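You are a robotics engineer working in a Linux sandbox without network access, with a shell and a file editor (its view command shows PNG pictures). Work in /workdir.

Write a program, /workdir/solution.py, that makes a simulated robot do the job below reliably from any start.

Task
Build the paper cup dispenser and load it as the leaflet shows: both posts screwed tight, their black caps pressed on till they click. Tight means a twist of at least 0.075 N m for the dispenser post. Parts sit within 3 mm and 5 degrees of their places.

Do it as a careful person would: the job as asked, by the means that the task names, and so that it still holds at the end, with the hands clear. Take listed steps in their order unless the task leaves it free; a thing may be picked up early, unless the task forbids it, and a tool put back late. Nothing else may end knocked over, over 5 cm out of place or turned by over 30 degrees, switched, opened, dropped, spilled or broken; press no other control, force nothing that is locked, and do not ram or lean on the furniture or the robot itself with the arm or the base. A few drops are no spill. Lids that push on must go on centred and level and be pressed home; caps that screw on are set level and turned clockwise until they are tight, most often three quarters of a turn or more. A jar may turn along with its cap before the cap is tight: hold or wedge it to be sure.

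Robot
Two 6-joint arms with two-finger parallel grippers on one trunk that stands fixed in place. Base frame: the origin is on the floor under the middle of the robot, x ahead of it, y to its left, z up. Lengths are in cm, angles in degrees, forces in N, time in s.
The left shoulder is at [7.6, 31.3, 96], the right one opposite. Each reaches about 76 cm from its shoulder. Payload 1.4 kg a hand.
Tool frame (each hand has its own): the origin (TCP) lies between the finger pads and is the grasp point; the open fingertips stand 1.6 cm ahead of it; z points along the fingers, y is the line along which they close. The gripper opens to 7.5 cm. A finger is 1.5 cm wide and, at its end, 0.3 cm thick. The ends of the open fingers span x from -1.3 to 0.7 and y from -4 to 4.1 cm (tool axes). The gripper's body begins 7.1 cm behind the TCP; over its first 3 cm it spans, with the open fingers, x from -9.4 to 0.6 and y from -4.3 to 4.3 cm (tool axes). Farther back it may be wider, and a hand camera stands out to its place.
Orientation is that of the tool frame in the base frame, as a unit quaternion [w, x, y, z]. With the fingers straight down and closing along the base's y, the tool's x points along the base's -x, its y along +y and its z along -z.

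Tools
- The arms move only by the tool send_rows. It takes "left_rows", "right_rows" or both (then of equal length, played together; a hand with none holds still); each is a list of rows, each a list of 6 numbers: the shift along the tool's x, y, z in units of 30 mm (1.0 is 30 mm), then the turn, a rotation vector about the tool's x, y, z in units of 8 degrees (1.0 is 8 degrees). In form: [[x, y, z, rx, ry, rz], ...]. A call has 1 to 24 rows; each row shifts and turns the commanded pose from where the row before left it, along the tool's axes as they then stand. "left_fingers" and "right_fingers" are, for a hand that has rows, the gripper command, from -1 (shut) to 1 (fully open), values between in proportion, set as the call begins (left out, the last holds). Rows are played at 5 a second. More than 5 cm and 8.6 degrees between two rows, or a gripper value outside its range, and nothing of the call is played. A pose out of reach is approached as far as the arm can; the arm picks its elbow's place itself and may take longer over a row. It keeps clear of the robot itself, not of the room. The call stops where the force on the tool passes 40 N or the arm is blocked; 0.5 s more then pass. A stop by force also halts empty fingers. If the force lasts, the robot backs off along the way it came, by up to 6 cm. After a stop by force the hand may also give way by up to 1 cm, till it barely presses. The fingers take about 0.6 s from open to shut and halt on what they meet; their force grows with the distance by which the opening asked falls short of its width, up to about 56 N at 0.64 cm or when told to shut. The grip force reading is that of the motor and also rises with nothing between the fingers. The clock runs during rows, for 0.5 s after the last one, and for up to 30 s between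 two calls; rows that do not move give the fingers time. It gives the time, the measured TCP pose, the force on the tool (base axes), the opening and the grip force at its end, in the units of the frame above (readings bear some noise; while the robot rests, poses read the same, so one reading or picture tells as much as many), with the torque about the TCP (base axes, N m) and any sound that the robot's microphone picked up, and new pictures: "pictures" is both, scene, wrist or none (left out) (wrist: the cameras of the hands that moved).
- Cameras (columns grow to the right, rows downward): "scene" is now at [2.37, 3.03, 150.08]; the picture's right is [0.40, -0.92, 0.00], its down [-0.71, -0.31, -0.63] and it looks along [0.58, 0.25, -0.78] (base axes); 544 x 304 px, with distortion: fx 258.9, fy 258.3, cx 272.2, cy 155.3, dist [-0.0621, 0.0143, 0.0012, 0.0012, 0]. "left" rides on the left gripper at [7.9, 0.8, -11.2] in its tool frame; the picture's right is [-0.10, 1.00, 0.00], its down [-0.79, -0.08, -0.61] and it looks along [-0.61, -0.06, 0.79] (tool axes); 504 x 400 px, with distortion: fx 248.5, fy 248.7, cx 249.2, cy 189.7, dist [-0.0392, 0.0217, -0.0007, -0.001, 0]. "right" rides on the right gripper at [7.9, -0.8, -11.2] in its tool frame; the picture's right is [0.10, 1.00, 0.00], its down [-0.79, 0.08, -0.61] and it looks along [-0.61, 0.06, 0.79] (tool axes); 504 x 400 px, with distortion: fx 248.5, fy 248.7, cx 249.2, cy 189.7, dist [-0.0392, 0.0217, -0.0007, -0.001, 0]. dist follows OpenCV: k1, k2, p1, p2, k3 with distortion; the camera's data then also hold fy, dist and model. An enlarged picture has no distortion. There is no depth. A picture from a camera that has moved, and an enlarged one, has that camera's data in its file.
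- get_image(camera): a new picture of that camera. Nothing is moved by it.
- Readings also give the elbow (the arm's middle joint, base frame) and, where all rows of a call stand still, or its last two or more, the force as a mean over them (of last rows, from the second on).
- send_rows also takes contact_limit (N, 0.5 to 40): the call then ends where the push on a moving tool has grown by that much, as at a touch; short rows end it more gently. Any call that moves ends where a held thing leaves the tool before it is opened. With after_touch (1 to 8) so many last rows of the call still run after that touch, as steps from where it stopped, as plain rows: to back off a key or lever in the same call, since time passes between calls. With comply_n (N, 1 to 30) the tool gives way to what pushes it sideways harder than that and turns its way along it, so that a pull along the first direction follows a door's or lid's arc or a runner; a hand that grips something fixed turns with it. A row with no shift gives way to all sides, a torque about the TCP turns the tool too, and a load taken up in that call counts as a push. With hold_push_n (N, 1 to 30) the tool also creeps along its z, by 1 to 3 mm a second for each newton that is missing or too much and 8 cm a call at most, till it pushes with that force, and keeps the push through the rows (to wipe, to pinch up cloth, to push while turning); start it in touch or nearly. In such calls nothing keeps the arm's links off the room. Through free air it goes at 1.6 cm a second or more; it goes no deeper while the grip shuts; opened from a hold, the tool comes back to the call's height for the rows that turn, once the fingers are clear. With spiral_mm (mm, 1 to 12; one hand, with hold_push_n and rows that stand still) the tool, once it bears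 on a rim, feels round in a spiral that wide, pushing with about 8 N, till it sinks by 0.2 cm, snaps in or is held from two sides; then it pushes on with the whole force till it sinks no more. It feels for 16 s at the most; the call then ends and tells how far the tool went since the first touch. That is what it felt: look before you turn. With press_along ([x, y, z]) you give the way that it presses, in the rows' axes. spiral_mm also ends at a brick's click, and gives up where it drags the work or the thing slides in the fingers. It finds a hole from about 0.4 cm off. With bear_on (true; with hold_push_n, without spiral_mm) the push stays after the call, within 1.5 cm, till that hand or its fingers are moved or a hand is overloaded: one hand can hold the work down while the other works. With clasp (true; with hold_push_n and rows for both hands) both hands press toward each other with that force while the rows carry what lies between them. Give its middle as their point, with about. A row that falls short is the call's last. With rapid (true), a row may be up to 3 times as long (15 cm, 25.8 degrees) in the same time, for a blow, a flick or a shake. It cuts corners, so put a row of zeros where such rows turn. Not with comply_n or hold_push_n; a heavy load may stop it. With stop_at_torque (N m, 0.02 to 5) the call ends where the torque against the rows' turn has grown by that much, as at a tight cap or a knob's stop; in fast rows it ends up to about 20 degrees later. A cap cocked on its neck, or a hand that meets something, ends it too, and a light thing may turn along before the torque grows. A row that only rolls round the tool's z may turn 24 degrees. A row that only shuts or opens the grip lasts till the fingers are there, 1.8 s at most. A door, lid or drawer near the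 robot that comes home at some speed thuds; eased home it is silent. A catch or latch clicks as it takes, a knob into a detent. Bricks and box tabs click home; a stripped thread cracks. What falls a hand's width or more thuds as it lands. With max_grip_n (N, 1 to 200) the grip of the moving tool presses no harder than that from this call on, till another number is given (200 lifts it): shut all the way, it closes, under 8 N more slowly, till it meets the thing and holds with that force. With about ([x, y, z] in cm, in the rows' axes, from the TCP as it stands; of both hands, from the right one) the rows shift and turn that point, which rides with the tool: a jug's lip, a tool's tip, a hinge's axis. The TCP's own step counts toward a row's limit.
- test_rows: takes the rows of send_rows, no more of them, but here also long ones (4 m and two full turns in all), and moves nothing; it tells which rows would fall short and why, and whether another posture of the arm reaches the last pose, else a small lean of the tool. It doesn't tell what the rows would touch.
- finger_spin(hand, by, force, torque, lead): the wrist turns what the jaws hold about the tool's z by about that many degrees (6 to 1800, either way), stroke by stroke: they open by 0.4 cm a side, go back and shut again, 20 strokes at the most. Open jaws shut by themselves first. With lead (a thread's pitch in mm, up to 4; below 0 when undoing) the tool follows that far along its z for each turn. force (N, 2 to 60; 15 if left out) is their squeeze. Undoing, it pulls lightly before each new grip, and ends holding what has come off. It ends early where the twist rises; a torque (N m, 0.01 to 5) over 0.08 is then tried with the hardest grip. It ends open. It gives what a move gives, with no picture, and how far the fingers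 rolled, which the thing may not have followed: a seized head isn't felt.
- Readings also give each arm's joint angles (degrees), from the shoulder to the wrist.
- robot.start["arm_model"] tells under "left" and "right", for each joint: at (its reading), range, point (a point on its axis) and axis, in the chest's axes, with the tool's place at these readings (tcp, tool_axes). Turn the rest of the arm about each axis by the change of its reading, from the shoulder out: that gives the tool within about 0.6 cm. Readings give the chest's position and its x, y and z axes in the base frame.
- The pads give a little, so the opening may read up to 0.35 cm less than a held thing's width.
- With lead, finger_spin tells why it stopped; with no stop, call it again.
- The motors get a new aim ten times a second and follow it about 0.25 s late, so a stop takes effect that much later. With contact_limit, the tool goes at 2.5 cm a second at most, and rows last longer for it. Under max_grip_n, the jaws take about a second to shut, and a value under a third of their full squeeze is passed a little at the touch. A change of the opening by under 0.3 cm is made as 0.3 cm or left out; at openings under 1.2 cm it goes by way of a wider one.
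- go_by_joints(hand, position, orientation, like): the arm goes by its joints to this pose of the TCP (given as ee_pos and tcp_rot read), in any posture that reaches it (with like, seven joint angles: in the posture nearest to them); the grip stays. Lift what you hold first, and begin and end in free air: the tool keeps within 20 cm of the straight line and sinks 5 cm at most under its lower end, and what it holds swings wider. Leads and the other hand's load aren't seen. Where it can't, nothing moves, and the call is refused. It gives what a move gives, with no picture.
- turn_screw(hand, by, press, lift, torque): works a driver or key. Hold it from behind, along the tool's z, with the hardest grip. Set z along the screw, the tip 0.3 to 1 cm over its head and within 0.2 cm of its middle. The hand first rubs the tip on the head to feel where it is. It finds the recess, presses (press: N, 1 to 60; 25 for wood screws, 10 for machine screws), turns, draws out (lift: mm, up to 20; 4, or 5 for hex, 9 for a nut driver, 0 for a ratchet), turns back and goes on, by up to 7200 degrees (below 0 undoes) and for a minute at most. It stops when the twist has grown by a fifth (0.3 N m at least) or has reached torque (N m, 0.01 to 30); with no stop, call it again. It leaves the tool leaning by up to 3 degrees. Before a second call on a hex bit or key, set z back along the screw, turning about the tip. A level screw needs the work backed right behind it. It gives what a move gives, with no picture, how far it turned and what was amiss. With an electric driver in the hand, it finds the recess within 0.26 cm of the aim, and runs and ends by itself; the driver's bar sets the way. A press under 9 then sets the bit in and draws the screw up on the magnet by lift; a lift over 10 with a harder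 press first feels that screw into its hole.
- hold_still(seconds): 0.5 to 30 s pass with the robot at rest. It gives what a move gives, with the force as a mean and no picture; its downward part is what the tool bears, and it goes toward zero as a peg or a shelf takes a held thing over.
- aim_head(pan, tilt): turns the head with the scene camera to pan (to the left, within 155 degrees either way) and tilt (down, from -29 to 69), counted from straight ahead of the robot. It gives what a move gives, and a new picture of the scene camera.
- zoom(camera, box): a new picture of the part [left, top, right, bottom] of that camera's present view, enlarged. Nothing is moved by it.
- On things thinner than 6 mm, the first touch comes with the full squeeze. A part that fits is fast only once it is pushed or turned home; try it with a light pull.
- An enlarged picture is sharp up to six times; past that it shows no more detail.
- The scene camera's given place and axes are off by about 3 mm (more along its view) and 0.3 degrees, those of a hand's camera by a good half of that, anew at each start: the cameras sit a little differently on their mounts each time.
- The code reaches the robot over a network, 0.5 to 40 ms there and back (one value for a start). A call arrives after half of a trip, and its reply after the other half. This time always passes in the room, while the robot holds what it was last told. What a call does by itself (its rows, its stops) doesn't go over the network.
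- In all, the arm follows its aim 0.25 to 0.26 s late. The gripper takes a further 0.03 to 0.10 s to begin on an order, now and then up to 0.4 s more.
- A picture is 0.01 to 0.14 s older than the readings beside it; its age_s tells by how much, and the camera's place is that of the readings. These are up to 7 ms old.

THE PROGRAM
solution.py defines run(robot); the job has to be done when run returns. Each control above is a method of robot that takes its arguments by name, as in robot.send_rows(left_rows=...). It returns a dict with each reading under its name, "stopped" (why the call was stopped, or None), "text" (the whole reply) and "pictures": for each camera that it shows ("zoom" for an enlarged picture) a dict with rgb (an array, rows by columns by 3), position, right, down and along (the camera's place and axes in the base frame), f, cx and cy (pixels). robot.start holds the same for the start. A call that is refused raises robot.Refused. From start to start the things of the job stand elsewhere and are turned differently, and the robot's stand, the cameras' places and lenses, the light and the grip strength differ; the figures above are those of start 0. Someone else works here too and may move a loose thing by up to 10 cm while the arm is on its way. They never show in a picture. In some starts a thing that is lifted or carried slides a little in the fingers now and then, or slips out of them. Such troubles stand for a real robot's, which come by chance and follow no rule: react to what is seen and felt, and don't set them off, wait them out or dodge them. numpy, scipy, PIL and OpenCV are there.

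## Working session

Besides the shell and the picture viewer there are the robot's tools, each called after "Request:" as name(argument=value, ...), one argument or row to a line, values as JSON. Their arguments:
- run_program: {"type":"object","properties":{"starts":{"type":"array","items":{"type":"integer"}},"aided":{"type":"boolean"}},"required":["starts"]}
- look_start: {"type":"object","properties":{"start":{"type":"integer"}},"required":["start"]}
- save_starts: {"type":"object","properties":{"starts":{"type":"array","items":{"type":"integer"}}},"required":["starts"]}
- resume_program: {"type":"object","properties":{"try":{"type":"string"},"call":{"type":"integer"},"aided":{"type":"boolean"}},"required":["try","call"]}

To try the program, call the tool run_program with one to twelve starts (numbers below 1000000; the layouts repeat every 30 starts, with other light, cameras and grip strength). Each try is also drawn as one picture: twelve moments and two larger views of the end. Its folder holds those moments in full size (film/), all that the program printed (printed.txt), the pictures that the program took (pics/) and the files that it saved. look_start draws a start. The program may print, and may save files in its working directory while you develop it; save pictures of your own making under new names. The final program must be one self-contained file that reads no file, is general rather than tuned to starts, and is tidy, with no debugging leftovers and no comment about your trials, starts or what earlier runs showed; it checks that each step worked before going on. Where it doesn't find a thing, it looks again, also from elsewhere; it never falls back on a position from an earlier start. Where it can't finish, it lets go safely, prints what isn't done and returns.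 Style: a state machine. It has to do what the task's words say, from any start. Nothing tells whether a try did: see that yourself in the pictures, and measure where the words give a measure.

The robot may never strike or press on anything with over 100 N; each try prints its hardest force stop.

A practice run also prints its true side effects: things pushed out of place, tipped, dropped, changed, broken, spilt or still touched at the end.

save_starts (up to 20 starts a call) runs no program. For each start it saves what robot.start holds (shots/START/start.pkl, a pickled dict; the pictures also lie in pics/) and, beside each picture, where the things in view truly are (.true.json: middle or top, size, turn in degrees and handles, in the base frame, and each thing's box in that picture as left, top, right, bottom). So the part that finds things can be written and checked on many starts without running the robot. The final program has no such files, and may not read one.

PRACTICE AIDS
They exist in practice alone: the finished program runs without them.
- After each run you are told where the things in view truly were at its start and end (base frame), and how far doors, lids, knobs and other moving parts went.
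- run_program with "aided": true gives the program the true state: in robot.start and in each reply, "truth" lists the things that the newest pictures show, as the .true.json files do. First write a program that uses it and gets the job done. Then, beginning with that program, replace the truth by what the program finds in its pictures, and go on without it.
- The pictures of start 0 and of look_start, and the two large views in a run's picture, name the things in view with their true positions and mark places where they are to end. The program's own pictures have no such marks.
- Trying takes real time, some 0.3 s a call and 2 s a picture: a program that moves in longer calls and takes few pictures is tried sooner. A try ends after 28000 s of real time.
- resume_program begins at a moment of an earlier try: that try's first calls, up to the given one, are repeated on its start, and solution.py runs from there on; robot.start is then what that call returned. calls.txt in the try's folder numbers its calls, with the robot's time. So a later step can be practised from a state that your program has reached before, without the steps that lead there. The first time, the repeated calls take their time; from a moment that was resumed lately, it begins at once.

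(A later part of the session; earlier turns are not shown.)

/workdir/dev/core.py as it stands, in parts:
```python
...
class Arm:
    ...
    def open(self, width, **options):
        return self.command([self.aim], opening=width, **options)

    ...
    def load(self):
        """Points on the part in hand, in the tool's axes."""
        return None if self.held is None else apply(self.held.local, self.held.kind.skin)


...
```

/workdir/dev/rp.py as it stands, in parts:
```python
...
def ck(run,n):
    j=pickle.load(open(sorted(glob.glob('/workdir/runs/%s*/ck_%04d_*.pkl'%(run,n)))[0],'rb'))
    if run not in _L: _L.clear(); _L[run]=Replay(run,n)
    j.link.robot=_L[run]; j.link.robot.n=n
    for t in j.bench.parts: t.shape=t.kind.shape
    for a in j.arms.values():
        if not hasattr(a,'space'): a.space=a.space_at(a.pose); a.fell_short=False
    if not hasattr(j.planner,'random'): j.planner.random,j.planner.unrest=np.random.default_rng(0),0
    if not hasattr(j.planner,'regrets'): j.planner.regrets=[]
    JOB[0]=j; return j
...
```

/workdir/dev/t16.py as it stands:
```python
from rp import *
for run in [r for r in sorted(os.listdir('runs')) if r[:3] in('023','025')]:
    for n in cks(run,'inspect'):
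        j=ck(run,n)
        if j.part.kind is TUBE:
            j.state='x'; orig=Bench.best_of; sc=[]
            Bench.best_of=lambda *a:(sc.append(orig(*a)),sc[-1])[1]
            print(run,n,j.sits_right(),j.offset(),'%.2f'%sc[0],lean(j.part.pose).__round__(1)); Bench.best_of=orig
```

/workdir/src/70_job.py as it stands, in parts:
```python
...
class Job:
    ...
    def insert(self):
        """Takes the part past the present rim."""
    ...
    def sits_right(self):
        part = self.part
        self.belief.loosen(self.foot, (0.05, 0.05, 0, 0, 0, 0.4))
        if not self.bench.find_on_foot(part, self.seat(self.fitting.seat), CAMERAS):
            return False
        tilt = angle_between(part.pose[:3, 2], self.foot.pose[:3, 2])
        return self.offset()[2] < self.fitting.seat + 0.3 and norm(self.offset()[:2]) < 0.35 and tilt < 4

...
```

```bash
cd /workdir; python - <<'E'
s=open('/workdir/dev/rp.py').read()
s=s.replace("_L={}\n","""_L={}
class OldTransfer:
    def __new__(c,*a): return Transfer(*a) if len(a)==7 else Transfer(a[0],None,*a[1:])
class U(pickle.Unpickler):
    def find_class(s,m,n): return OldTransfer if n=='Transfer' else super().find_class(m,n)
""").replace("j=pickle.load(open(sorted(glob.glob('/workdir/runs/%s*/ck_%04d_*.pkl'%(run,n)))[0],'rb'))","j=U(open(sorted(glob.glob('/workdir/runs/%s*/ck_%04d_*.pkl'%(run,n)))[0],'rb')).load()")
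open('/workdir/dev/rp.py','w').write(s)
E
OMP_NUM_THREADS=1 python dev/t16.py; tail -8 /tmp/p1.txt | sed -E 's/pos:[lr]0\.[0-3]\/[0-9]+ //g; s/lid:[lr]0\.[0-9]\/[0-9]+ //'
```

```text
023_start107 416 True [-0.12 -0.01  9.74] 0.32 0.6
023_start110 891 True [ 0.02 -0.08  9.74] 0.39 0.6
023_start111 441 True [-0.08 -0.03  9.79] 0.35 1.1
023_start91 485 True [ 0.04 -0.09  9.73] 0.33 0.7
025_start128 479 False [-0.24 -0.07 10.62] 0.27 2.0
025_start128 546 True [-0.09 -0.01  9.73] 0.35 0.9
025_start143 414 True [-0.02  0.03  9.74] 0.37 0.6
025_start144 474 True [-0.09 -0.1   9.74] 0.36 0.6
025_start149 434 True [-0.05 -0.03  9.76] 0.37 0.7
5 [44.  3.] blu:l1.3/21 col:l0.8/6 tub:l0.1/27 whi:r1.3/14 cap:l1.4/-14 cap:r0.6/21 cup:l1.3/56 3s
6 [41. 11.] blu:l0.7/6 col:l0.7/0 tub:l0.1/14 whi:r1.4/21 cap:l1.4/6 cap:l7.0/-84>>(32,2,90) cap:r2.2/77 cup:r0.2/42 13s
7 [48.  6.] blu:l2.1/-27 col:l1.2/-49 tub:l0.3/49 whi:r0.8/27 cap:l0.6/21 cap:l0.6/21 cup:l0.3/42 2s
8 [53.  2.] blu:l0.8/27 col:l1.0/-42 tub:l1.8/-42 whi:r5.4/0>>(38,3,0) whi:l2.1/27 cap:l3.4/-49 cap:r3.5/-49 cup:r0.3/49 5s
9 [48. 13.] blu:l2.0/0 col:l0.8/6 tub:l0.3/42 whi:r0.9/34 cap:l4.0/-70 cap:l0.5/14 cup:r0.4/56 2s
10 [44.  4.] blu:l0.4/6 col:l0.7/6 tub:l0.2/42 whi:r5.0/0>>(30,0,0) whi:l1.8/6 cap:l0.7/6 cap:r3.4/77 cup:r0.2/34 10s
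11 [48. 11.] blu:l0.8/14 col:l0.7/6 tub:l1.2/-42 whi:r5.4/0>>(33,9,0) whi:l2.1/21 cap:l0.4/14 cap:r2.0/63 cup:l0.2/42 7s
12 [52.  7.] blu:l2.0/-27 col:l1.2/-49 tub:l0.3/49 whi:r1.1/42 cap:l0.6/27 cap:l0.7/27 cup:r0.4/56 2s
```

```bash
cd /workdir; sed -i 's/self.fitting.seat + 0.3 and norm/self.fitting.seat + 0.4 and norm/' src/70_job.py; python -c "import sys; sys.path.insert(0,'dev'); import lab"; sleep 20; tail -2 /tmp/p1.txt; pgrep -f plantest
```

```text
13 [50.  3.] pos:l0.1/27 pos:r0.1/27 blu:l0.8/21 col:l1.0/-42 tub:l0.2/34 whi:r5.3/0>>(33,0,0) whi:l2.4/21 cap:l0.6/21 cap:r0.6/27 cup:r0.4/56 lid:l0.6/34 6s
14 [54.  4.] pos:l0.1/27 pos:r0.2/34 blu:l1.0/34 col:l1.0/-42 tub:l0.4/49 whi:r5.6/0>>(38,6,0) whi:l2.4/34 cap:l0.6/27 cap:l0.8/42 cup:r0.4/56 lid:r0.7/42 5s
```

Request:
run_program(
  starts=[173,179,133,138],
  aided=true,
)

```text
start 173: the program ran to its end; ended at 1387 s after 933 calls; force stops 0; side effects: none; picture: runs/026_start173/film.png
truly, at the start (base frame, cm): dispenser foot middle [42.4, 3.5, 74.1], turned -104.0 degrees; blue ring plate middle [39.3, 32.0, 75.0], turned 0.0 degrees; rubber collar middle [42.3, 21.0, 74.9], turned -90.0 degrees; clear dispenser tube middle [51.9, 19.0, 78.8], turned 166.0 degrees; white ring plate middle [34.4, -27.6, 75.0], turned -21.0 degrees; tasting cup stack middle [60.1, -19.4, 78.6], turned -133.0 degrees; dispenser lid middle [42.1, -21.0, 75.2], turned -101.0 degrees; dispenser post middle [52.8, 33.5, 83.1], turned -90.0 degrees; dispenser post middle [46.5, -33.7, 83.1], turned -111.0 degrees; post cap middle [28.3, 25.6, 73.8], turned -77.0 degrees; post cap middle [33.9, -19.3, 74.8], turned 51.0 degrees; second dispenser parts board middle [40.1, -23.9, 73.9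], turned -111.0 degrees; first dispenser parts board middle [43.3, 26.5, 73.9], turned -90.0 degrees
truly, at the end (base frame, cm): dispenser foot middle [42.9, 3.3, 74.1], turned -101.0 degrees; blue ring plate middle [42.9, 3.3, 81.8], turned -100.0 degrees; rubber collar middle [42.9, 3.3, 82.5], turned -153.0 degrees; clear dispenser tube middle [42.8, 3.3, 87.6], turned 116.0 degrees; white ring plate middle [42.8, 3.3, 91.0], turned 79.0 degrees; tasting cup stack middle [42.9, 3.3, 84.0], turned -106.0 degrees; dispenser lid middle [42.9, 3.4, 93.3], turned -72.0 degrees; dispenser post middle [43.8, 8.4, 83.5], turned -120.0 degrees; dispenser post middle [41.9, -1.8, 83.5], turned -62.0 degrees; post cap middle [41.9, -1.8, 92.4], turned -174.0 degrees; post cap middle [43.8, 8.4, 92.4], turned 80.0 degrees; first dispenser parts board middle [43.3, 26.5, 73.9], turned -90.0 degrees; second dispenser parts board middle [40.0, -23.9, 73.9], turned -111.0 degrees
[152] screw: Setback: the post does not get tight.
[933 1386s] END fitted 10
calls 933 real 2813 cpu 214 {'aim_head': 2, 'send_rows': 2191, 'zoom': 330}

start 179: the program ran to its end; ended at 1040 s after 785 calls; force stops 0; side effects: none; picture: runs/026_start179/film.png
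truly, at the start (base frame, cm): dispenser foot middle [50.5, 12.2, 74.1], turned -86.0 degrees; blue ring plate middle [45.2, 46.2, 75.0], turned 2.0 degrees; rubber collar middle [42.6, 35.9, 74.9], turned -173.0 degrees; clear dispenser tube middle [62.3, 39.5, 78.8], turned -36.0 degrees; white ring plate middle [44.3, -14.0, 75.0], turned 0.0 degrees; tasting cup stack middle [66.9, -9.1, 76.5], turned -137.0 degrees; dispenser lid middle [44.7, -4.2, 75.2], turned -121.0 degrees; dispenser post middle [58.7, 48.1, 83.1], turned -88.0 degrees; dispenser post middle [57.8, -15.5, 83.1], turned -90.0 degrees; post cap middle [36.5, 41.1, 74.8], turned 161.0 degrees; post cap middle [33.1, -0.1, 73.8], turned -92.0 degrees; first dispenser parts board middle [49.4, 40.9, 73.9], turned -88.0 degrees
truly, at the end (base frame, cm): dispenser foot middle [50.7, 12.1, 74.1], turned -86.0 degrees; blue ring plate middle [50.7, 12.1, 81.8], turned -85.0 degrees; rubber collar middle [50.7, 12.0, 82.5], turned 137.0 degrees; clear dispenser tube middle [50.7, 12.0, 87.6], turned -82.0 degrees; white ring plate middle [50.7, 12.0, 91.0], turned -86.0 degrees; tasting cup stack middle [66.9, -9.1, 76.5], turned -137.0 degrees; dispenser lid middle [44.7, -4.2, 75.2], turned -121.0 degrees; dispenser post middle [50.3, 17.2, 83.5], turned -147.0 degrees; dispenser post middle [51.1, 6.9, 83.5], turned -64.0 degrees; post cap middle [50.3, 17.2, 92.4], turned 125.0 degrees; post cap middle [51.1, 6.9, 92.4], turned 164.0 degrees; first dispenser parts board middle [49.4, 40.9, 73.9], turned -88.0 degrees
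[66] carry: Setback: the post has slid in the fingers.
[758] choose: Setback: no way to take the cups to its place.
[767] choose: Setback: no way to take the cups to its place.
[776] choose: Setback: no way to take the cups to its place.
[785] choose: Setback: no way to take the cups to its place.
[785 1018s] END fitted 8
calls 785 real 2263 cpu 203 {'aim_head': 2, 'send_rows': 1651, 'zoom': 329}

start 133: the program ran to its end; ended at 1196 s after 888 calls; force stops 0; side effects: none; picture: runs/026_start133/film.png
truly, at the start (base frame, cm): dispenser foot middle [49.5, 2.9, 74.1], turned -78.0 degrees; blue ring plate middle [44.3, 37.0, 75.0], turned 0.0 degrees; rubber collar middle [47.3, 26.0, 74.9], turned -90.0 degrees; clear dispenser tube middle [64.7, 34.3, 78.0], turned -90.0 degrees; white ring plate middle [44.3, -24.0, 75.0], turned 0.0 degrees; tasting cup stack middle [70.8, -15.1, 78.6], turned 122.0 degrees; dispenser lid middle [45.3, -15.5, 75.2], turned 104.0 degrees; dispenser post middle [57.8, 38.5, 83.1], turned -90.0 degrees; dispenser post middle [57.8, -25.5, 83.1], turned -90.0 degrees; post cap middle [42.4, 16.2, 74.0], turned -153.0 degrees; post cap middle [35.4, -12.0, 74.8], turned 56.0 degrees; first dispenser parts board middle [48.3, 31.5, 73.9], turned -90.0 degrees; second dispenser parts board middle [48.3, -18.5, 73.9], turned -90.0 degrees
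truly, at the end (base frame, cm): dispenser foot middle [49.6, 2.9, 74.1], turned -77.0 degrees; blue ring plate middle [49.6, 3.0, 81.8], turned -77.0 degrees; rubber collar middle [49.6, 2.9, 82.5], turned -123.0 degrees; clear dispenser tube middle [49.6, 2.9, 87.6], turned -126.0 degrees; white ring plate middle [49.6, 2.9, 91.0], turned 103.0 degrees; tasting cup stack middle [49.5, 2.9, 84.1], turned 146.0 degrees; dispenser lid middle [49.7, 2.8, 93.3], turned 126.0 degrees; dispenser post middle [48.4, 8.0, 83.5], turned -127.0 degrees; dispenser post middle [50.7, -2.1, 83.5], turned -57.0 degrees; post cap middle [48.4, 8.0, 92.4], turned -150.0 degrees; post cap middle [50.7, -2.1, 92.4], turned 58.0 degrees; first dispenser parts board middle [48.3, 31.5, 73.9], turned -90.0 degrees; second dispenser parts board middle [48.3, -18.5, 73.9], turned -90.0 degrees
[888 1196s] END fitted 10
calls 888 real 2577 cpu 185 {'aim_head': 2, 'send_rows': 1972, 'zoom': 347}

start 138: the program ran to its end; ended at 1154 s after 934 calls; force stops 0; side effects: none; picture: runs/026_start138/film.png
truly, at the start (base frame, cm): dispenser foot middle [46.9, -5.7, 74.1], turned -93.0 degrees; blue ring plate middle [44.3, 27.0, 75.0], turned 0.0 degrees; rubber collar middle [47.3, 16.0, 74.9], turned -90.0 degrees; clear dispenser tube middle [66.2, 16.8, 76.8], turned 69.0 degrees; white ring plate middle [43.8, -33.5, 75.0], turned 0.0 degrees; tasting cup stack middle [69.9, -29.2, 78.6], turned -158.0 degrees; dispenser lid middle [48.4, -22.5, 75.2], turned 127.0 degrees; dispenser post middle [57.8, 28.5, 83.1], turned -90.0 degrees; dispenser post middle [57.3, -35.0, 83.1], turned -90.0 degrees; post cap middle [33.4, 26.2, 73.8], turned 88.0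 degrees; post cap middle [40.1, -18.3, 74.8], turned -30.0 degrees; second dispenser parts board middle [47.8, -28.0, 73.9], turned -90.0 degrees; first dispenser parts board middle [48.3, 21.5, 73.9], turned -90.0 degrees
truly, at the end (base frame, cm): dispenser foot middle [47.1, -5.6, 74.1], turned -92.0 degrees; blue ring plate middle [47.1, -5.6, 81.8], turned -91.0 degrees; rubber collar middle [47.1, -5.6, 82.5], turned -97.0 degrees; clear dispenser tube middle [47.0, -5.6, 87.6], turned -136.0 degrees; white ring plate middle [47.1, -5.6, 91.0], turned 89.0 degrees; tasting cup stack middle [47.0, -5.6, 84.0], turned -131.0 degrees; dispenser lid middle [47.1, -5.5, 93.3], turned 149.0 degrees; dispenser post middle [47.2, -0.4, 83.5], turned -122.0 degrees; dispenser post middle [47.0, -10.8, 83.5], turned -51.0 degrees; post cap middle [47.2, -0.4, 92.4], turned -179.0 degrees; post cap middle [47.0, -10.8, 92.4], turned -11.0 degrees; second dispenser parts board middle [47.8, -28.0, 73.9], turned -90.0 degrees; first dispenser parts board middle [48.1, 21.6, 73.9], turned -90.0 degrees
[632] inspect: Setback: the cap has not clicked.
[855] pick: Setback: the lid is not where it was.
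[934 1154s] END fitted 10
calls 934 real 2625 cpu 192 {'aim_head': 2, 'send_rows': 1981, 'zoom': 375}
```

```bash
cd /workdir; ls; ls src dev; wc -l src/*.py; python dev/sum.py 026 | cut -c1-220 | head -80
```

```text
dev
m.png
m0.png
m1.png
m2.png
pics
runs
shots
solution.py
src
start0
t.py
t2.py
t3.py
t4.py
t5.py
t6.py
t7.py
t8.py
t9.py
dev:
__pycache__
base.py
build.py
cal13.pkl
core.py
devjob.py
driver.py
ed.py
exp.py
lab.py
layouts.pkl
old_dims.py
plantest.py
posts.py
rec.py
replay.py
rp.py
skills.py
sum.py
t.sh
t10.py
t11.py
t12.py
t13.py
t14.py
t15.py
t16.py
tr.py
view.py

src:
00_head.py
10_geometry.py
20_shapes.py
25_parts.py
30_fit.py
35_scan.py
40_kinematics.py
45_arm.py
50_planner.py
60_bench.py
70_job.py
    15 src/00_head.py
   112 src/10_geometry.py
   212 src/20_shapes.py
   139 src/25_parts.py
   224 src/30_fit.py
   216 src/35_scan.py
   122 src/40_kinematics.py
   338 src/45_arm.py
   257 src/50_planner.py
   175 src/60_bench.py
   507 src/70_job.py
  2317 total
== 026_start133
 F20:tube 0.21 [64.92 34.55 77.87] lean 1 true-est [-0.22 -0.25 0.13] tilt 0 z0 0.0
46 post left 28 0.1 : A turned 1616 | seen 0.57 0.12 0.3 true tilt 0 z0 1.2
152 post right 28 0.1 : A w0.8 turned 2356 | seen 0.55 0.08 0.0 true tilt 0 z0 1.2
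256 blue plate left 21 0.8 : A A w0.8 w0.8 | seen 0.73 0.09 0.6 true tilt 0 z0 8.4
344 collar left -42 1.1 : A | seen 0.60 0.20 0.2 true tilt 0 z0 8.4 low410:tube 0.29
410 tube left 35 0.2 : low425:tube 0.31 low433:tube 0.32 A | seen 0.32 0.18 0.5 true tilt 0 z0 9.6
471 white plate right 0 5.4 RELAY: S
502 white plate left 28 2.3 : A | seen 0.56 0.14 0.2 true tilt 0 z0 17.6
562 cap left 21 0.6 : A !621 snap p10 | seen 0.70 0.17 0.8 true tilt 0 z0 18.4
638 cap right 28 0.6 : A w0.8 !689 snap p10 | seen 0.64 0.14 0.4 true tilt 0 z0 18.4
706 cups right 56 0.4 : A A w0.8 | seen 0.38 0.27 1.8 true tilt 2 z0 5.3
827 lid left 35 0.6 : A p15 | seen 0.53 0.23 0.6 true tilt 0 z0 18.9 END 10 1196s 888 calls
== 026_start138
46 post left 28 0.1 : A turned 1608 | seen 0.62 0.20 0.4 true tilt 0 z0 1.2
161 post right 28 0.1 : A turned 1604 | seen 0.61 0.11 0.2 true tilt 0 z0 1.2
257 blue plate left 35 1.3 : slid282:0.80/1.3 A A | seen 0.68 0.09 0.4 true tilt 0 z0 8.4
366 collar right 42 1.1 : A | seen 0.61 0.13 0.2 true tilt 0 z0 8.4
432 tube left -56 2.5 : A | seen 0.39 0.16 0.2 true tilt 180 z0 9.6
496 white plate right 21 0.9 : A | seen 0.69 0.14 0.3 true tilt 0 z0 17.6
565 cap left -70 3.7 : A p10 p15 p20 p24 | seen 0.57 0.27 0.5 true tilt 0 z0 18.5 
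    **632 in inspect cap the cap has not clicked**
641 cap left 28 0.6 : p10 !652 snap p15 | seen 0.63 0.15 0.7 true tilt 0 z0 18.4
668 cap right 14 0.4 : A !731 snap p10 | seen 0.65 0.20 0.4 true tilt 0 z0 18.4
748 cups right 49 0.3 : A A w0.8 w1.3 w1.8 | seen 0.40 0.18 0.4 true tilt 0 z0 5.4
851 lid right 21 0.4 : 
    **855 in pick lid the lid is not where it was**
883 lid right 28 0.6 : A p15 | seen 0.60 0.13 0.5 true tilt 0 z0 18.9 END 10 1154s 934 calls
== 026_start173
 F20:tube 0.25 [51.41 18.67 78.79] lean 1 true-est [0.49 0.33 0.01] tilt 0 z0 0.8
46 post left 28 0.1 : A 
    **152 in screw post the post does not get tight**
161 post left 28 0.2 : turned 1700 | seen 0.51 0.20 0.1 true tilt 0 z0 1.2
223 post right 28 0.1 : A turned 1656 | seen 0.56 0.07 0.1 true tilt 0 z0 1.2
309 blue plate left 21 1.1 : A A | seen 0.74 0.08 0.2 true tilt 0 z0 8.4
396 collar left 7 0.8 : A | seen 0.67 0.12 0.1 true tilt 0 z0 8.4
456 tube left 14 0.1 : A | seen 0.39 0.11 0.3 true tilt 0 z0 9.6
523 white plate right 35 1.2 : A | seen 0.62 0.12 0.2 true tilt 0 z0 17.6
592 cap left 28 0.7 : A !639 snap p10 | seen 0.63 0.15 0.9 true tilt 0 z0 18.4
656 cap left -91 6.7 RELAY: S
692 cap right 70 2.2 : A p10 !746 snap p15 | seen 0.53 0.64 1.5 true tilt 0 z0 18.4
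763 cups right 35 0.2 : A A | seen 0.38 0.25 1.2 true tilt 0 z0 5.4
876 lid right 21 0.5 : A w0.8 p15 | seen 0.57 0.08 0.5 true tilt 0 z0 18.9 END 10 1386s 933 calls
== 026_start179
 F20:board 0.61 [48.17 -8.34 73.39] lean 0 true-est [ 1.23 49.24 0.51] tilt 0 z0 0.0
46 post left 28 0.1 : slid66:1.24/2.6 
    **66 in carry post the post has slid in the fingers** A turned 1636 | seen 0.68 0.12 0.3 true tilt 0 z0 1.2
154 post right 35 0.2 : A w0.8 turned 1928 | seen 0.60 0.17 0.3 true tilt 0 z0 1.2
281 blue plate left 28 1.2 : A A | seen 0.78 0.09 0.7 true tilt 0 z0 8.4
384 collar left -42 1.1 : A | seen 0.62 0.16 0.2 true tilt 0 z0 8.4
445 tube left 28 0.1 : A | seen 0.35 0.16 0.6 true tilt 0 z0 9.6
505 white plate left 28 1.6 : A | seen 0.60 0.12 0.3 true tilt 0 z0 17.6
581 cap left 14 0.4 : A p10 !636 snap p15 | seen 0.69 0.20 0.5 true tilt 0 z0 18.4
653 cap left -91 7.2 RELAY: S
684 cap right 91 2.2 : A w0.8 w1.3 p10 !741 snap p15 | seen 0.59 0.34 1.4 true tilt 0 z0 18.4 
    **758 in choose cups no way to take the cups to its place** 
    **767 in choose cups no way to take the cups to its place** 
    **776 in choose cups no way to take the cups to its place** 
    **785 in choose cups no way to take the cups to its place** END 8 1018s 785 calls
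```

```bash
cd /workdir; cat src/70_job.py
```

```text
# ---------------------------------------------------------------- the job

Step = collections.namedtuple('Step', 'kind side text')
STEPS = [Step(POST, 1, 'left post screwed tight'), Step(POST, -1, 'right post screwed tight'),
         Step(BLUE_PLATE, 0, 'blue plate put on'), Step(COLLAR, 0, 'collar put in'), Step(TUBE, 0, 'tube put in'),
         Step(WHITE_PLATE, 0, 'white plate put on'), Step(CAP, 1, 'left cap pressed on'), Step(CAP, -1, 'right cap pressed on'),
         Step(CUPS, 0, 'cups loaded'), Step(LID, 0, 'lid pressed home')]
TIGHT = 0.11  # N m
STROKE = 120
THREAD = 1440  # degrees from the start of a post's thread to its end
HOVER = 1.8  # height over the first rim at which a part is brought in
AWKWARD = 4.0  # the cost of a plan from which on one by way of the table is sought
TRIES = 4  # to get a part past a rim, before it is brought in anew
PATIENCE = 8  # setbacks in one step

# Poses of the left hand, as place, bearing and tilt; the right one mirrors them.
LOOKOUTS = [((28, 45, 101), -33, 36), ((26, 36, 103), -10, 8), ((36, 50, 103), -65, 25), ((36, 30, 106), 5, 30)]
CALIBRATION = [((32, 30, 96), 0, 10), ((34, 20, 92), -60, 20), ((40, 32, 95), 10, 30)]


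def mirrored(arm, place, bearing, tilt):
    sign = np.sign(ARM_BASE[arm.side][1])
    return tool_pose(np.multiply(place, (1, sign, 1)), bearing * sign, tilt)


class Job:
    """The state machine. Each state is a method that returns the next one."""

    def __init__(self, robot):
        self.link = Link(robot)
        self.bench = Bench(self.link)
        self.arms, self.belief, self.foot = self.link.arms, self.link.belief, self.bench.foot
        self.planner = Planner(self.arms, self.bench)
        self.fitted = []
        self.step, self.part, self.plan, self.rim, self.cameras = STEPS[0], None, None, None, None
        self.on_foot = False
        self.setbacks = self.misses = self.turned = self.yaw = 0

    # ------------------------------------------------------------ helpers

    @property
    def due(self):
        return STEPS[len(self.fitted)]

    @property
    def fitting(self):
        return self.step.kind.fitting

    @property
    def arm(self):
        return self.plan.arm

    @property
    def helper(self):
        return next(arm for arm in self.arms.values() if arm is not self.arm)

    def look(self, *views, expected=()):
        """Takes pictures, each given as a camera and the points to enlarge, and corrects all poses by them."""
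        return self.bench.correct(self.bench.pictures(*views), expected)

    def travel(self, arm, goal):
        route = self.planner.route(arm, goal, arm.opening, arm.load)
        if route is None:
            raise Setback('no free way for the %s arm' % arm.side)
        ensure(arm.follow(*route))
        if arm.fell_short:
            raise Setback('the %s arm did not get there' % arm.side)

    def watch(self, arm, points, across=None):
        """Takes an arm to where its camera sees some points, and tells whether it could."""
        for lookout in self.planner.lookouts(arm, points, across)[:2]:
            route = self.planner.route(arm, lookout, arm.opening)
            if route:
                ensure(arm.follow(*route))
                return True
        return False

    def park(self, arm, lookout=LOOKOUTS[0]):
        goal = mirrored(arm, *lookout)
        if gap(arm.pose, goal)[0] > 3:
            self.travel(arm, goal)
        if arm.held is None and arm.opening < FULL_OPENING - 0.3:
            arm.open(FULL_OPENING)

    def seat(self, height):
        """The pose in the foot's frame of the present part when it is over its place, at some height."""
        return pose((self.step.side * POST_SPAN, 0, height), turn_z(self.yaw))

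    def over(self, height):
        """The pose of the hand at which the part in it is over its place, at some height."""
        return self.foot.pose @ self.seat(height) @ inverse(self.part.local)

    def offset(self):
        """Where the part is: sideways from its place, and up from the foot."""
        return apply(inverse(self.foot.pose), self.part.position) - self.seat(0)[:3, 3]

    def depth(self):
        """The least height down to which the hand can go with the part."""
        heights = np.arange(self.fitting.released, self.fitting.seat - 0.3, -0.2)
        q = joints_for(self.arm.side, np.array([self.over(height) for height in heights]))
        free = (joint_room(q) > 3) & (self.planner.room(self.arm, q, release_opening(self.plan.grasp), skip=[self.part]) > 0.3)
        return heights[max(np.argmin(np.r_[free, False]) - 1, 0)]

    def holds(self):
        return -0.6 < self.arm.opening - self.plan.grasp.width < 0.4 and self.arm.opening > 0.08

    def check_hold(self):
        if not self.holds():
            raise Setback('the %s is not in the fingers' % self.part.name)

    def check_slide(self, *cameras):
        before = self.part.local
        self.bench.find_in_hand(self.arm, *cameras)
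        if (np.array(gap(before, self.part.local)) > (1.2, 8)).any():
            raise Setback('the %s has slid in the fingers' % self.part.name)

    def adopt(self, plan):
        self.plan, self.part, self.yaw = plan, plan.part, azimuth((inverse(self.foot.pose) @ plan.place)[:3, 0])

    def goal(self):
        """The pose at which the hand may let go of the present part, and how far it has to come down to it."""
        place = self.foot.pose @ pose((self.step.side * POST_SPAN, 0, self.fitting.released))
        return place, self.fitting.rims[0].height + HOVER - self.fitting.released

    def built_by_then(self):
        """Stand-ins for the parts that are yet to be fitted before the present one."""
        steps = STEPS[len(self.fitted):STEPS.index(self.step)]
        return [Body(kind.name, pose((side * POST_SPAN, 0, kind.fitting.seat)), kind.shape, self.foot) for kind, side, _ in steps]

    def spares(self):
        """The parts that would do for the present step: one that is on the foot already, else those on the table."""
        parts = [part for part in self.bench.of(self.step.kind) if part.located and part not in self.fitted]
        parts.sort(key=lambda part: -self.step.side * part.position[1])
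        return [part for part in parts if part.parent is self.foot] or parts

    def relay(self, part, first_leg):
        return self.planner.relay(part, *self.goal(), first_leg, self.built_by_then())

    # ------------------------------------------------------------ states: finding and planning

    def start(self):
        for arm in self.arms.values():
            arm.line(mirrored(arm, *LOOKOUTS[0]), step=4.5)
        self.search()
        return self.calibrate

    def search(self):
        """Looks for what is missing, from one pair of lookouts after another."""
        for lookout in LOOKOUTS:
            if self.bench.missing:
                for arm in self.arms.values():
                    self.park(arm, lookout)
                self.bench.survey()
        for arm in self.arms.values():
            self.park(arm)

    def calibrate(self):
        for arm in self.arms.values():
            for lookout in CALIBRATION:
                route = self.planner.route(arm, mirrored(arm, *lookout), arm.opening)
                if route and route[1].min() > 1.5:
                    ensure(arm.follow(*route))
                    self.look((arm.side,))
            self.park(arm)
        return self.review

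    def review(self):
        """Clears the view and makes sure that all things are where they are thought to be."""
        for arm in self.arms.values():
            self.park(arm)
        if len(self.fitted) == len(STEPS):
            return None
        self.bench.check()
        if not all(part.located for part in self.bench.parts if part.kind is not LEAFLET):
            self.bench.survey()
        self.search()
        if not self.foot.located:
            raise Setback('the foot is not to be seen')
        return self.redirect if self.part and self.arm.held else self.look_ahead

    def look_ahead(self):
        """Moves a part out from where the growing dispenser would keep the hands from it."""
        for self.step in STEPS[len(self.fitted) + 1:]:
            for part in self.spares():
                with self.planner.imagining(self.built_by_then()):
                    cut_off = norm(part.middle - self.foot.position) < 20 and not self.planner.can_pick(part)
                if cut_off and self.setbacks < 3:
                    self.bench.examine(part)
                    plan = part.located and self.relay(part, functools.partial(self.planner.transfer, part))
                    if plan:
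                        self.adopt(plan)
                        return self.pick
        return self.choose

    def choose(self):
        """Finds the part for the step that is due and a way to take it to its place, if need be by way of the table."""
        self.step = self.due
        for part in self.spares():
            if part.parent is None:
                self.bench.examine(part)
        if not self.spares():
            raise Setback('the %s is not to be seen' % self.step.kind.name)
        plans = [self.planner.transfer(part, *self.goal()) for part in self.spares()]
        plan = next((plan for plan in plans if plan and plan.cost < AWKWARD), None)
        plan = plan or cheapest(plans + [self.relay(part, functools.partial(self.planner.transfer, part)) for part in self.spares()])
        if plan is None:
            raise Setback('no way to take the %s to its place' % self.step.kind.name)
        self.adopt(plan)
        return self.pick

    def redirect(self):
        """Plans anew for the part in hand, as it now sits in the fingers."""
        first_leg = functools.partial(self.planner.delivery, self.arm, self.plan.grasp.width)
        plan = first_leg(*self.goal()) if self.step is self.due else None
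        if plan is None or self.misses >= 2 * TRIES:
            plan = self.relay(self.part, first_leg) or plan
        if plan is None:
            raise Setback('no way to put the %s down' % self.part.name)
        self.adopt(plan)
        return self.carry if plan.direct else self.set_down

    # ------------------------------------------------------------ states: taking and carrying

    def pick(self):
        arm, part, grasp = self.arm, self.part, self.plan.grasp

        def tool(back):
            return backed(part.pose @ self.plan.pick @ grasp.tool, back)

        self.planner.regrets.append((arm, joints_for(arm.side, raised(tool(0), 3))))
        arm.open(grasp.opening)
        self.travel(arm, tool(APPROACH))
        self.belief.loosen(part, (0.1, 0.1, 0.1, 0.5, 0.5, 0))
        self.look((arm.side,), (arm.side, part.corners()), expected=[part])
        ensure(arm.line(tool(1.8), step=1.5))
        self.look((arm.side, part.corners()), expected=[part])
        ensure(arm.line(tool(0), step=1))
        arm.settle(tool(0), slack=vec(0.08, 0.08, 0.12, 1.2, 1.2, 1.2), tries=5)
        if norm(arm.miss(tool(0))) > 0.7:
            raise Setback('the hand does not get to the %s' % part.name)
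        arm.grip(part.kind.grip)
        self.check_hold()
        self.on_foot = part.parent is self.foot
        part.put(part.pose @ self.plan.pick, arm.hand)
        self.bench.place(part, part.pose, arm.hand, slip_spread(part))
        arm.held = part
        if self.on_foot and part.kind in (POST, CAP, LID) and self.offset()[2] < self.fitting.caught and lean(part.pose) < 5:
            self.adopt(self.plan._replace(place=part.pose))
            return self.screw if part.kind is POST else self.press
        return self.lift

    def lift(self):
        rise = self.fitting.rims[0].height + HOVER - self.offset()[2] if self.on_foot else 3
        ensure(self.arm.line(raised(self.arm.pose, rise), step=1))
        self.check_hold()
        self.planner.regrets.pop()
        self.bench.find_in_hand(self.arm)
        self.turned = self.misses = 0
        return self.redirect if self.plan.direct else self.set_down

    def set_down(self):
        """Puts the part on the table, to take it another way."""
        arm, part, place = self.arm, self.part, self.plan.place
        self.travel(arm, raised(place, 2.5) @ inverse(part.local))
        self.check_hold()
        self.bench.find_in_hand(arm)
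        self.look((arm.side,))
        ensure(arm.line(raised(place, 1) @ inverse(part.local), step=1))
        arm.settle(raised(place, 0.6) @ inverse(part.local), part.local[:3, 3], vec(0.3, 0.3, 0.3, 1.5, 1.5, 5), tries=3)
        arm.feed(raised(place, -0.3) @ inverse(part.local), part.local[:3, 3], push=0.5)
        self.let_go()
        self.bench.place(part, part.pose, None, rest_spread(part))
        arm.line(backed(arm.pose), step=1.2)
        self.setbacks += 1
        return self.review if self.setbacks <= PATIENCE else self.give_up

    def carry(self):
        arm, part, helper = self.arm, self.part, self.helper
        self.rim = self.fitting.rims[0]
        self.travel(arm, self.over(self.rim.height + HOVER))
        self.check_hold()
        self.check_slide()
        self.look((arm.side,), ('scene', self.foot.corners((0, 20))), expected=[self.foot])
        self.cameras = [arm.side, 'scene']
        self.look_close()
        lowest = self.over(self.depth())
        with self.planner.imagining([arm.space_at(tool) for tool in (blend(arm.pose, lowest, 0.5), lowest, backed(lowest))]):
            if self.watch(helper, self.zone(), part.position - arm.camera.position):
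                self.look((helper.side,))
                self.cameras = [arm.side, helper.side]
                self.check_slide(helper.side)
        return self.align

    # ------------------------------------------------------------ states: fitting

    def zone(self):
        return self.part.corners((self.rim.level - 2.5, min(self.part.kind.height, self.rim.level + 3)))

    def look_close(self):
        self.check_hold()
        return self.look(*[(camera, self.zone()) for camera in self.cameras])

    @property
    def tip(self):
        """The point of the part, in the tool's axes, that meets the present rim."""
        return apply(self.part.local, (0, 0, self.rim.level))

    @property
    def slack(self):
        """How closely the part has to be placed and turned."""
        return vec(self.rim.slack, self.rim.slack, 0.25, 0.9, 0.9, 5.4 if self.part.kind.round else 9 * self.rim.slack)

    def lower(self, height, slack=None, wiggles=(0.8, 1.3, 1.8)):
        """Lowers the part to a height, wiggling it where it is held up, and tells whether it got there."""
        for force in wiggles:
            there = self.arm.feed(self.over(height), self.tip, slack)
            if there or self.arm.fell_short:
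                return there
            self.arm.wiggle(self.tip, force, 0 if self.part.kind.round else 2 * force)
            self.check_hold()
        return self.arm.feed(self.over(height), self.tip, slack)

    def align(self):
        """Brings the part just over the present rim."""
        if self.rim is self.fitting.rims[0]:
            ensure(self.arm.line(self.over(self.rim.height + 1), step=1))
        else:
            self.lower(self.rim.height + 0.8, 2.5 * self.slack, wiggles=())
        for _ in range(3):
            self.bench.expect_slip(self.part, 0.3)
            self.look_close()
            before = self.offset()
            self.arm.settle(self.over(self.rim.height + 0.35), self.tip, self.slack, tries=6)
            if norm(self.offset() - before) < 0.11 + self.rim.slack:
                break
        return self.insert

    def insert(self):
        """Takes the part past the present rim."""
        part, rims = self.part, self.fitting.rims
        past = self.fitting.caught if self.rim is rims[-1] else self.rim.height - 0.5
        if self.lower(max(self.rim.height - 0.6, past - 0.1), self.slack):
            self.lower(past - 0.1)
        self.bench.expect_slip(part)
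        self.look_close()
        if self.offset()[2] < past + 0.1 and lean(part.pose) < 6 and norm(self.offset()[:2]) < 0.25 + 4 * self.rim.slack:
            self.misses = 0
            if self.rim is not rims[-1]:
                self.rim = rims[rims.index(self.rim) + 1]
                return self.align
            return self.screw if part.kind is POST else self.slide
        self.misses += 1
        if self.misses % TRIES == 0 or self.arm.fell_short:
            raise Setback('the %s does not go in' % part.name)
        ensure(self.arm.line(raised(self.arm.pose, self.rim.height + 1.2 - self.offset()[2]), step=1))
        self.bench.find_in_hand(self.arm)
        return self.align

    def slide(self):
        """Takes the part as far down to its seat as the hand can go."""
        depth = self.depth()
        self.lower(max(depth, self.fitting.seat + 0.4))
        self.lower(depth, wiggles=())
        return self.press if self.part.kind in (CAP, LID) else self.release

    def press(self):
        """Presses the lid home, or a cap until it clicks."""
        for force in (10, 15, 20, 24) if self.part.kind is CAP else (15,):
            if not self.clicked():
                self.arm.press(self.tip, force)
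        return self.release

    def clicked(self):
        return self.part.kind is CAP and ('snap' in self.link.sounds or 'click' in self.link.sounds)

    def screw(self):
        """Turns the post, stroke by stroke, until two strokes in a row end at the full twist."""
        arm, post = self.arm, self.part
        self.park(self.helper)
        tools, at, first, last = self.planner.strokes(arm, post, self.over(1.5), STROKE)
        self.mount(1.5)

        def sweep(start, end, rise, **options):
            picks = np.linspace(start, end, 2 + abs(start - end) // 2).round().astype(int)[1:]
            return arm.run([arm.hand.joints(raised(tools[k], rise)) for k in picks], **options)

        stops = 0
        for stroke in range(60):
            if stroke:
                sweep(at, first, 0.1, opening=2.8, wait=2)
                arm.settle(tools[first], slack=vec(0.25, 0.25, 0.6, 2, 2, 2), tries=2)
                at = first
            reply = sweep(at, last, -0.3, free=False, opening=0, wait=4, max_grip_n=post.kind.grip, stop_at_torque=TIGHT)
            self.check_hold()
            before, at = at, int(np.argmin([gap(tool, arm.pose)[1] for tool in tools]))
            self.turned += gap(tools[before], tools[at])[1]
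            stops = stops + 1 if 'torque' in (reply['stopped'] or '') else 0
            if stops >= (2 if self.turned > THREAD + 120 else 6):
                return self.release
            if self.turned > THREAD + 1200:
                break
        self.turned = 0
        raise Setback('the post does not get tight')

    def mount(self, height):
        """Takes the part to be at its place on the foot, at some height."""
        spread = np.diag((0.04, 0.04, 0.04, 0.3, 0.3, 0 if self.part.kind.round else 0.4))
        self.bench.place(self.part, self.foot.pose @ self.seat(height), self.foot, spread)
        self.arm.held = None

    def let_go(self):
        self.arm.open(release_opening(self.plan.grasp))
        self.arm.held = None

    def release(self):
        self.let_go()
        self.mount(self.fitting.seat)
        self.arm.line(backed(self.arm.pose), step=1.2)
        return self.inspect

    def sits_right(self):
        part = self.part
        self.belief.loosen(self.foot, (0.05, 0.05, 0, 0, 0, 0.4))
        if not self.bench.find_on_foot(part, self.seat(self.fitting.seat), CAMERAS):
            return False
        tilt = angle_between(part.pose[:3, 2], self.foot.pose[:3, 2])
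        return self.offset()[2] < self.fitting.seat + 0.4 and norm(self.offset()[:2]) < 0.35 and tilt < 4

    def inspect(self):
        """Sees whether the part sits as it should. In doubt, it looks from elsewhere."""
        part, zone = self.part, self.part.corners()
        right = self.sits_right()
        for arm in (self.arm, self.helper):
            if not right and self.watch(arm, zone):
                right = self.sits_right()
        if not right:
            raise Setback('the %s does not sit right' % part.name)
        if part.kind is CAP and not self.clicked():
            raise Setback('the cap has not clicked')
        self.mount(self.fitting.seat)
        self.fitted.append(part)
        self.part, self.link.sounds, self.planner.regrets = None, '', []
        self.setbacks = self.misses = self.turned = self.planner.unrest = 0
        return self.review

    # ------------------------------------------------------------ states: setbacks

    def after(self, trouble):
        """The state that follows a setback."""
        print('Setback: %s.' % trouble)
        self.setbacks += 1
        self.planner.unrest += 0.4
        return self.recover if self.setbacks <= PATIENCE else self.give_up if self.setbacks <= PATIENCE + 2 else None

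    def recover(self):
        """Gets the hands out of the way, with the part if it is still held."""
        if self.part:
            arm, part = self.arm, self.part
            at_place = norm(self.offset()[:2]) < 2 and self.offset()[2] < self.fitting.rims[0].height + HOVER + 1
            if arm.held and self.holds():
                if at_place:
                    self.park(self.helper)
                    arm.line(raised(arm.pose, self.fitting.rims[0].height + HOVER - self.offset()[2]), step=1)
                self.bench.find_in_hand(arm)
            else:
                dropped = arm.held is not None
                if dropped:
                    part.put(part.pose)
                    part.located, arm.held = False, None
                if arm.opening < release_opening(self.plan.grasp) - 0.3:
                    self.let_go()
                if part.parent is not None and not part.located:
                    part.put(part.pose)
                if dropped and at_place:
                    self.park(arm)
                    if not self.bench.find_on_foot(part, self.seat(self.fitting.seat), CAMERAS):
                        part.put(part.pose)
        return self.review

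    def give_up(self):
        """Puts down what is held and draws the hands back."""
        if self.part and self.arm.held and self.holds():
            places = [place for tilt in self.part.kind.tilts for place in itertools.islice(self.planner.stopovers(self.part, tilt), 100)]
            plan = next(filter(None, (self.planner.delivery(self.arm, self.plan.grasp.width, place, 2.5) for place in places)), None)
            if plan:
                self.plan = plan
                self.set_down()
        for arm in self.arms.values():
            self.park(arm)
        return None


def ensure(reply):
    if reply['stopped']:
        raise Setback('a move was ' + reply['stopped'].split(';')[0])


def run(robot):
    job = Job(robot)
    state = job.start
    while state:
        try:
            state = state()
        except (Setback, robot.Refused) as trouble:
            state = job.after(trouble)
    undone = [step.text for step in STEPS[len(job.fitted):]]
    print('Not done: %s.' % ', '.join(undone) if undone else 'The dispenser is built and loaded.')
```

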